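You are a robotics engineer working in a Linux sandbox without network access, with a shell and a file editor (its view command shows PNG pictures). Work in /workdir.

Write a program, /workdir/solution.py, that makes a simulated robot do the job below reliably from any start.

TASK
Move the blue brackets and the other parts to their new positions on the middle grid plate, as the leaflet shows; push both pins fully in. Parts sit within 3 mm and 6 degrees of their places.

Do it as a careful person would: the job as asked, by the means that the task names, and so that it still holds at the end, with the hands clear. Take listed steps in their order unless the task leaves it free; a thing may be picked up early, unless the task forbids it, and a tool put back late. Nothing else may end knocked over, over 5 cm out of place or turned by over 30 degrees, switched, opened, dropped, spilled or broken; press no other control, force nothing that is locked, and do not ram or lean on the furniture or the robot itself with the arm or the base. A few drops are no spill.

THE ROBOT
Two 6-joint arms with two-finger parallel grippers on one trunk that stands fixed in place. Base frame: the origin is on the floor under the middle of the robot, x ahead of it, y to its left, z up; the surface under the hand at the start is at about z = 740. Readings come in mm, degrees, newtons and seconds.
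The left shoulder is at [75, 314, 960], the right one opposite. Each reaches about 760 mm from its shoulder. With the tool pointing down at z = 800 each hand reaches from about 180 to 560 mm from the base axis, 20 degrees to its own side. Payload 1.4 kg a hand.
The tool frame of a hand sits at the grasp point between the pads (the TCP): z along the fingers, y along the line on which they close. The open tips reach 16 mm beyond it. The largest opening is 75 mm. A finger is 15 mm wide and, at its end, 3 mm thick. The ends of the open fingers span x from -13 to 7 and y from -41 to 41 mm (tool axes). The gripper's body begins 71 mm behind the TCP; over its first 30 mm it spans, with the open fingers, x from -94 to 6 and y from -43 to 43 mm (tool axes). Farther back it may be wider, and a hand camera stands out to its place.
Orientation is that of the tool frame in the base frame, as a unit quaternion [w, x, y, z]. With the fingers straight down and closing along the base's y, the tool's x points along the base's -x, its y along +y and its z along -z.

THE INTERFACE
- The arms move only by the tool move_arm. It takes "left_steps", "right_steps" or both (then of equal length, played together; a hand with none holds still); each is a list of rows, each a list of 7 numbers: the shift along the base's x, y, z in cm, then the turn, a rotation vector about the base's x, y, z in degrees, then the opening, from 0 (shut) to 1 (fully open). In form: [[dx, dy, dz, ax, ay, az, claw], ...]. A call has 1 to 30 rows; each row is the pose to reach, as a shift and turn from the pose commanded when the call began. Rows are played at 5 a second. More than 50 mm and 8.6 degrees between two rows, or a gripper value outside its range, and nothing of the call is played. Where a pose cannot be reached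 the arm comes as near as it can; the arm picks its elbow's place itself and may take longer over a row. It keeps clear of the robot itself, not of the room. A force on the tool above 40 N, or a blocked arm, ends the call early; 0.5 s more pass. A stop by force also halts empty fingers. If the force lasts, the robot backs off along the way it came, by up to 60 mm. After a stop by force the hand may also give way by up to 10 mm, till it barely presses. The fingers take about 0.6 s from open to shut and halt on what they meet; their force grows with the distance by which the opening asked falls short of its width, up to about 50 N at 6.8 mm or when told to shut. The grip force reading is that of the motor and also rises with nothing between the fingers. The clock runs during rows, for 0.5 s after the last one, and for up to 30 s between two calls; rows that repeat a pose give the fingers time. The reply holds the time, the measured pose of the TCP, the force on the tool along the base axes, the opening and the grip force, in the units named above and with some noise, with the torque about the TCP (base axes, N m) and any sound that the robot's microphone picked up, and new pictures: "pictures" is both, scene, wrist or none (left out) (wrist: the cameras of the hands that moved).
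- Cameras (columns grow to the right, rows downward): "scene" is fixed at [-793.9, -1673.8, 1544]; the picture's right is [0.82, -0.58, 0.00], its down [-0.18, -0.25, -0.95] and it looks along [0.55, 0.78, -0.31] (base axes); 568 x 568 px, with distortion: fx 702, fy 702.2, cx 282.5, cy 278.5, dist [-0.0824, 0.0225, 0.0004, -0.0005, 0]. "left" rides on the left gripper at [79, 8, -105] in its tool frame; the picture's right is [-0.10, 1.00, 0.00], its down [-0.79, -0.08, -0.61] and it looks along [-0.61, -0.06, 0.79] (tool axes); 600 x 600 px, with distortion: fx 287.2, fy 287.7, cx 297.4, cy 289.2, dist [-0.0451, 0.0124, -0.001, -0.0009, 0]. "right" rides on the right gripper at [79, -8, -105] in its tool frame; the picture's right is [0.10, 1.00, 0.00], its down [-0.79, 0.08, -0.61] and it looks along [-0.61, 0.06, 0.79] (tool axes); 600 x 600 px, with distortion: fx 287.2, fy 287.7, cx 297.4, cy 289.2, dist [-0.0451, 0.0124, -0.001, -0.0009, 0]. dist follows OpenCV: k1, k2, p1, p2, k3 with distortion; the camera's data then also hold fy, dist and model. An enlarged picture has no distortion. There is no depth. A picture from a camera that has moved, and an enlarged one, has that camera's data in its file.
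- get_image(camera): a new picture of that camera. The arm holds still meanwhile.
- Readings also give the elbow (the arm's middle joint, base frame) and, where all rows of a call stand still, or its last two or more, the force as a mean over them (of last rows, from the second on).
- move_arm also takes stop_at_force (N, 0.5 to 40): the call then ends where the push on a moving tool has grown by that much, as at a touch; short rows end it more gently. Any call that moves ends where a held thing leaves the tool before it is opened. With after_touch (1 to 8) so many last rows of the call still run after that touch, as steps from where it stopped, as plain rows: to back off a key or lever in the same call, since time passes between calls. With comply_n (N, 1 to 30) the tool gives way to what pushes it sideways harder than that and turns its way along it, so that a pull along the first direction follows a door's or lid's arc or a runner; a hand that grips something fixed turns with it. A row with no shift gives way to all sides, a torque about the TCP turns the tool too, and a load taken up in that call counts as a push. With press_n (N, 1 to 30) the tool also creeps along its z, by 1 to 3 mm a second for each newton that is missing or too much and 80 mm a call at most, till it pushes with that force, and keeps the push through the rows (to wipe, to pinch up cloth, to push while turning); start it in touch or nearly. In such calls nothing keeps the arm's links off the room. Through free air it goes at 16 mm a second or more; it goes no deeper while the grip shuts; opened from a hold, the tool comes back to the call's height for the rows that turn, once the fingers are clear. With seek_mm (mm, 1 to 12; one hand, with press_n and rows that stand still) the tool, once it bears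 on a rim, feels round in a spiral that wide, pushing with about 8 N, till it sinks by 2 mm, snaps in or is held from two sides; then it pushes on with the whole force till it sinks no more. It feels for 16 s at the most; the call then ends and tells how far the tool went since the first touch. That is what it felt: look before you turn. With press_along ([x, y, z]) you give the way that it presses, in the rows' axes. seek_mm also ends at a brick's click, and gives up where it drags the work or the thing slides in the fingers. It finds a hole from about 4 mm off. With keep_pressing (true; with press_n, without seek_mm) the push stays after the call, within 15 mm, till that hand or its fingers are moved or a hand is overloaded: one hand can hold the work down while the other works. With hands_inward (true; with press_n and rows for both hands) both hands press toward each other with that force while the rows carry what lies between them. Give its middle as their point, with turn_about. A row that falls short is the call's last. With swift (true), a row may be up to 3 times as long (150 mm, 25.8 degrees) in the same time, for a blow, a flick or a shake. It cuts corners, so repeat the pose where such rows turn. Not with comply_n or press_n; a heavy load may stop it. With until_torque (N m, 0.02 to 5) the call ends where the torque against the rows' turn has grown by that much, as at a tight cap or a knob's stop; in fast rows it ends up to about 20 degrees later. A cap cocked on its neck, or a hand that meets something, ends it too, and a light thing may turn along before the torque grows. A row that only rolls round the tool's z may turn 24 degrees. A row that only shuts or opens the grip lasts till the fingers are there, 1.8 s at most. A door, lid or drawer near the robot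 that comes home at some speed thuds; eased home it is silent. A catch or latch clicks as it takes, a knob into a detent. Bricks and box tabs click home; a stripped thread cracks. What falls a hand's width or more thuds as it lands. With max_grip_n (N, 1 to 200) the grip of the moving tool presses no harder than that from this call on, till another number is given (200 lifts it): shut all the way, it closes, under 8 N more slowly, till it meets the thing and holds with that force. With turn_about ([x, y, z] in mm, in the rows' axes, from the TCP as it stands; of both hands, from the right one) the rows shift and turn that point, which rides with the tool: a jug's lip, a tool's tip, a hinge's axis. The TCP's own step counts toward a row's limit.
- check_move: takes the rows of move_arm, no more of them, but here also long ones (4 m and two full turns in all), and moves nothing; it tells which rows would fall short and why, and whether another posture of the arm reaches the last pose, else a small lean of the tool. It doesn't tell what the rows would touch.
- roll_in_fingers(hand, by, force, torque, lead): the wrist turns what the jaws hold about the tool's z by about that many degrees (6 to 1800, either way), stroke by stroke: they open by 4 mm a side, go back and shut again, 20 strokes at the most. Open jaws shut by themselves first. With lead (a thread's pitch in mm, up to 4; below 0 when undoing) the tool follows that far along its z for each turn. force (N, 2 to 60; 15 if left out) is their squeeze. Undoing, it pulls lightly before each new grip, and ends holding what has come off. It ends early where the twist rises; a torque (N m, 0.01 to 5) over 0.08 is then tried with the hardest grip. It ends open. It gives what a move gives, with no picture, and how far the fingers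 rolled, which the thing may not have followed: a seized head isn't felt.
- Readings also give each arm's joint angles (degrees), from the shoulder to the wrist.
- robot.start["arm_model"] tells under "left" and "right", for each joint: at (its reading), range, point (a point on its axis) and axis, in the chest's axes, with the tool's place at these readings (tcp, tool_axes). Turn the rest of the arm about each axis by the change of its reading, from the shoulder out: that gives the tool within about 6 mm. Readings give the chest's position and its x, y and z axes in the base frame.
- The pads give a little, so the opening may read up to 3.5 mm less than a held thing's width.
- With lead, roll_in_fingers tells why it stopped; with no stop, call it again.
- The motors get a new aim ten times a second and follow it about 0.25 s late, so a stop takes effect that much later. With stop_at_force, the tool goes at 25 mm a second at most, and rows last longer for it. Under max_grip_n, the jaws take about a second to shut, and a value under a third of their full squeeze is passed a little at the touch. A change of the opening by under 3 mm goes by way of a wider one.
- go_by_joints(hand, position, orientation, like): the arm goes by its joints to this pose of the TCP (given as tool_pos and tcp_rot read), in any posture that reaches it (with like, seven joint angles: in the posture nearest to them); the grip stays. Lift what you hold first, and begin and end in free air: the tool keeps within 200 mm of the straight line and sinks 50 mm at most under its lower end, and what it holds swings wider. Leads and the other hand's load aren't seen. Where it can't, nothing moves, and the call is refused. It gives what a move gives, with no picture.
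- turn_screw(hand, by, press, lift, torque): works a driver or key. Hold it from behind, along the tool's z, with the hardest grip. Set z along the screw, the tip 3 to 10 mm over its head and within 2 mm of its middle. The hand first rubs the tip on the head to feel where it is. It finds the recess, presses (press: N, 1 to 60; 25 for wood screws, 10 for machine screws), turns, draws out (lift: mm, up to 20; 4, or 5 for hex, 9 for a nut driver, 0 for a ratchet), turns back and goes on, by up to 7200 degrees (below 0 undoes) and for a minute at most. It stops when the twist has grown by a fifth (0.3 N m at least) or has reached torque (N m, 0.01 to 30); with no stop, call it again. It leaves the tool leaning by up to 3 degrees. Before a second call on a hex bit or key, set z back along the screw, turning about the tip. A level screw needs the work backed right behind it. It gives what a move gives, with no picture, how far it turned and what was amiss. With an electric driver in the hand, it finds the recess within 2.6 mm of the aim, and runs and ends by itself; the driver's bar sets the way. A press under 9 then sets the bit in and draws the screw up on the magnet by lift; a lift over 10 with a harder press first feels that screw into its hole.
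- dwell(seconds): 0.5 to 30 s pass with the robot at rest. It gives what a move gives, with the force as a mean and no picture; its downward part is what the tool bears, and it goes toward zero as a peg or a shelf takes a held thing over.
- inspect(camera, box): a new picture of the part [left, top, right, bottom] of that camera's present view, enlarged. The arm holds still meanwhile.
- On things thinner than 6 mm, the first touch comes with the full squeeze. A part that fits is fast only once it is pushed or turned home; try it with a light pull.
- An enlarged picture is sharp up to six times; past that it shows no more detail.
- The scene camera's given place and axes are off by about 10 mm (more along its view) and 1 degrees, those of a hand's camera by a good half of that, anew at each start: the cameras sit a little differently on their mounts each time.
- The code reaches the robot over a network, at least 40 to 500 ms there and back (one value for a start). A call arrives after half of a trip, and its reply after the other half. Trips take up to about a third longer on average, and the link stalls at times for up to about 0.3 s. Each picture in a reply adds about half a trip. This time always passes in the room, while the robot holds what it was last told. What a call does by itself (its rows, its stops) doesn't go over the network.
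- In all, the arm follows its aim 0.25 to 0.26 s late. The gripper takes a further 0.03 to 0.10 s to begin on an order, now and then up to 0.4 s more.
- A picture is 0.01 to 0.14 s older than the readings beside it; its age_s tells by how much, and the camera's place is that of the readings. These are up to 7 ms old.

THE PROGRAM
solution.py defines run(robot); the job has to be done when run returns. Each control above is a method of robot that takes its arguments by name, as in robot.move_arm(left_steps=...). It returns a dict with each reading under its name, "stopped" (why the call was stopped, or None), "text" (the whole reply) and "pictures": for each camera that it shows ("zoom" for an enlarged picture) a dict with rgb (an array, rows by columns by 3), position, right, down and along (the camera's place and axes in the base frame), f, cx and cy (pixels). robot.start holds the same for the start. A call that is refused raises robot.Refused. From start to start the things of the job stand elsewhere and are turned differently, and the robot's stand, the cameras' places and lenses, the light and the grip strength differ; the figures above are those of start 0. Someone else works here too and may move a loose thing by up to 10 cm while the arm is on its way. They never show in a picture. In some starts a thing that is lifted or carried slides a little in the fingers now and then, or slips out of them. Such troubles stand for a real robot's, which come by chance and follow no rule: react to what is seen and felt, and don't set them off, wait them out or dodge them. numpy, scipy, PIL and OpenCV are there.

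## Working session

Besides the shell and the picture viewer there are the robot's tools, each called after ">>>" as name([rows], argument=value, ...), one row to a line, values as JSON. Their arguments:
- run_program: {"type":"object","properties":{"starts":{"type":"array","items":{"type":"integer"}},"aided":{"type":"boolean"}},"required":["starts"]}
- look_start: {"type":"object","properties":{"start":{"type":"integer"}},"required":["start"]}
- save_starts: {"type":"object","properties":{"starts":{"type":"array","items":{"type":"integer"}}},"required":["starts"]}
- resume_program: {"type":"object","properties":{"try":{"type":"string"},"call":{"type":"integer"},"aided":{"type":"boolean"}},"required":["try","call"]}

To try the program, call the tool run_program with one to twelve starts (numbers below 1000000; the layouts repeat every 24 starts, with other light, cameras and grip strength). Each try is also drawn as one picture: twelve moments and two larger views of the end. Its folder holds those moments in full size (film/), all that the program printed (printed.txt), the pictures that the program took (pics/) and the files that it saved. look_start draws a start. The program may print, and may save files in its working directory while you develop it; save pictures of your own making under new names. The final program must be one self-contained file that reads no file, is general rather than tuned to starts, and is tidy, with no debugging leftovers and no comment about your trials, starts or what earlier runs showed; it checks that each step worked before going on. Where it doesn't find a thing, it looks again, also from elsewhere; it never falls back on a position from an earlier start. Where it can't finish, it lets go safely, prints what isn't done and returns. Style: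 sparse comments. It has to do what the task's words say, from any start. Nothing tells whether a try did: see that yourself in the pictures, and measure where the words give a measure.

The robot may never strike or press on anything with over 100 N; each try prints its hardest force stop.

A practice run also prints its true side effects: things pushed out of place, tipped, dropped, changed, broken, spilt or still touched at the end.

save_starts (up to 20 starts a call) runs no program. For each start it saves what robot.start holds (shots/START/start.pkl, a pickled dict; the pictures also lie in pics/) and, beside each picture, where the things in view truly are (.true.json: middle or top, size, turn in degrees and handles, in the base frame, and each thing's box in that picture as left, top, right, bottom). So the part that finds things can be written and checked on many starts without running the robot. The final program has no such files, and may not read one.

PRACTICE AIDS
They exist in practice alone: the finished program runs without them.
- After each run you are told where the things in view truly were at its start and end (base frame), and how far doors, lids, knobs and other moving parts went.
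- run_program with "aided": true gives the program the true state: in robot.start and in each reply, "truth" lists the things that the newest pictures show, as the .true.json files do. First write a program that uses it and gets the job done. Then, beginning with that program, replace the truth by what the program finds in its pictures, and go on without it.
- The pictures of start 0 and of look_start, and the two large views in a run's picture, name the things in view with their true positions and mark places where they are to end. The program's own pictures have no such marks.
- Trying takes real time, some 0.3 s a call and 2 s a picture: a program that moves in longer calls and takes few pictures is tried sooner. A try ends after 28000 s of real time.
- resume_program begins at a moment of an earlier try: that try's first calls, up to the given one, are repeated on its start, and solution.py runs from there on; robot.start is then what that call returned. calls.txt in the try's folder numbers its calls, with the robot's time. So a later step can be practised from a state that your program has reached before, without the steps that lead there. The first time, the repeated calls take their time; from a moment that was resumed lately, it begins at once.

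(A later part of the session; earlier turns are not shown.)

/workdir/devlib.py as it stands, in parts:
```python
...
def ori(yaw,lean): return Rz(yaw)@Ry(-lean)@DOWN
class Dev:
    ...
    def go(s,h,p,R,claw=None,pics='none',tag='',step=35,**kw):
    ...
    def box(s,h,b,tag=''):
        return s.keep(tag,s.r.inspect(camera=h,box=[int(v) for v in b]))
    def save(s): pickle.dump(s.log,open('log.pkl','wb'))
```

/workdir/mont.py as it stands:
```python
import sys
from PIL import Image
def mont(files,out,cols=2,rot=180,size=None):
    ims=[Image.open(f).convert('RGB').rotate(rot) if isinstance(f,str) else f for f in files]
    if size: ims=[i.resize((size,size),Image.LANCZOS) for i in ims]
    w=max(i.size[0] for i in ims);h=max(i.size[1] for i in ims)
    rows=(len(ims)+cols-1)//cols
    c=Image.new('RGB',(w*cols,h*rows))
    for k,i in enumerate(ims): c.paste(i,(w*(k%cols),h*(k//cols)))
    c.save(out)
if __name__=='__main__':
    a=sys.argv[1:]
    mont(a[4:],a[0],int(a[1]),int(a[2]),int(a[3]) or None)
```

View /workdir/pics/a.png

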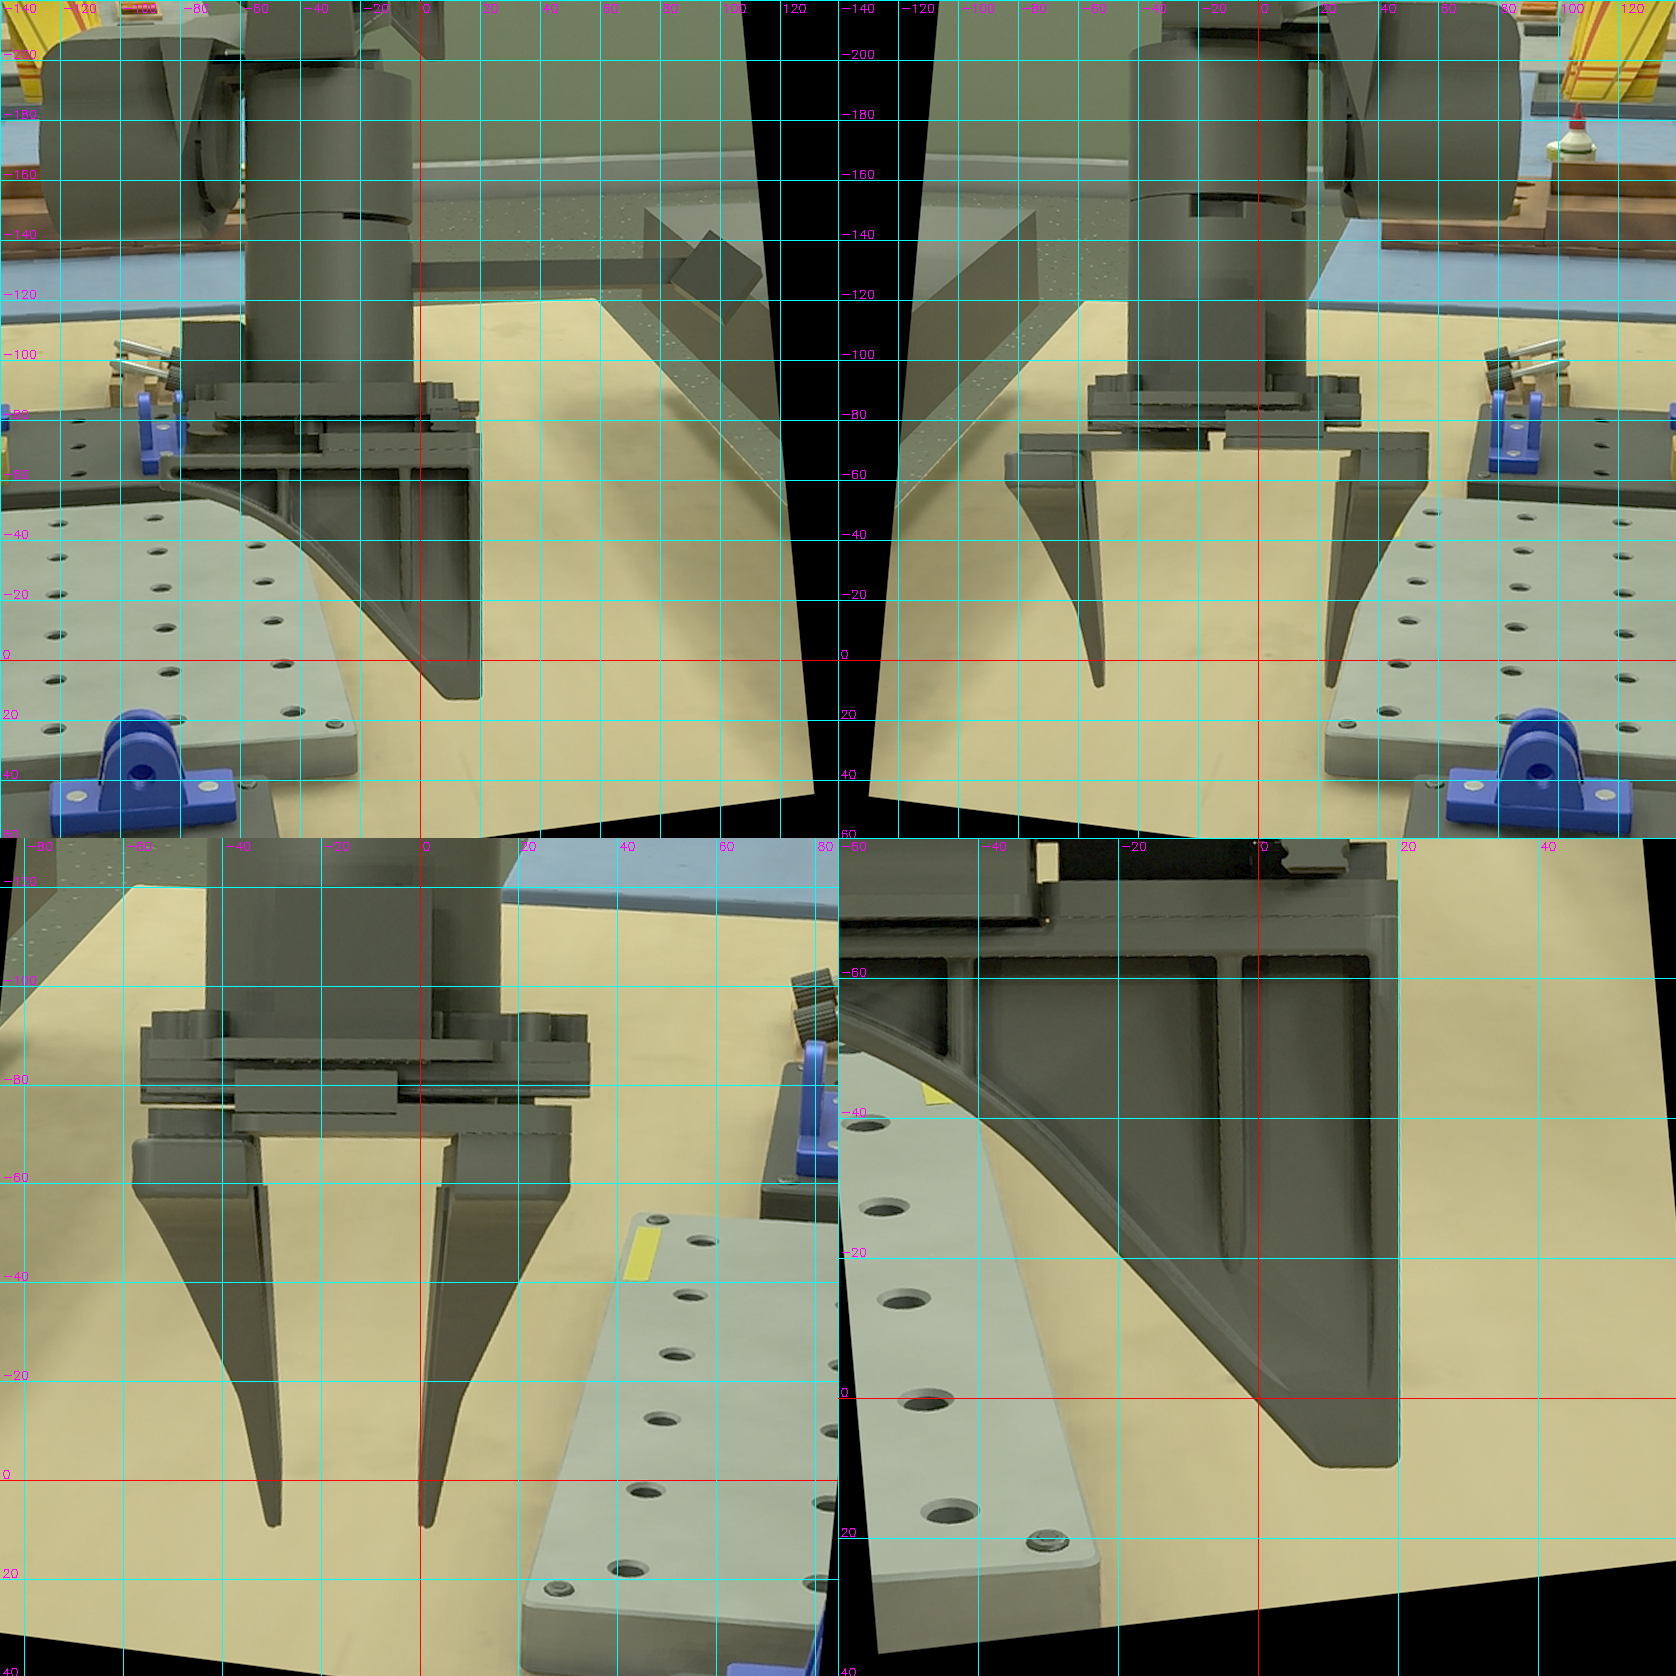

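```bash
cd /workdir; python3 mont.py pics/a.png 6 180 300 $(for s in $(seq 0 23); do echo shots/$s/pics/000_left.png; done); cat devlib.py > solution.py; cat >> solution.py <<'EOF'
def run(robot):
    d=Dev(robot)
    try:
        d.go('left',[330,450,980],ori(0,0))
        d.go('right',[430,-200,1000],ori(0,35))
        d.go('right',[590,0,1010],ori(0,58))
        d.go('right',[590,0,1010],ori(0,58),tag='leaf')
        d.box('right',[110,0,450,340],'zleaf')
        d.go('right',[450,-150,980],ori(10,20))
        d.go('right',[480,-60,940],ori(30,15),pics='wrist',tag='mid')
        d.go('right',[490,-330,930],ori(0,5),pics='wrist',tag='r')
        d.go('left',[520,420,930],ori(0,15),pics='wrist',tag='l')
    finally: d.save()
EOF
```

```text
(no output)
```

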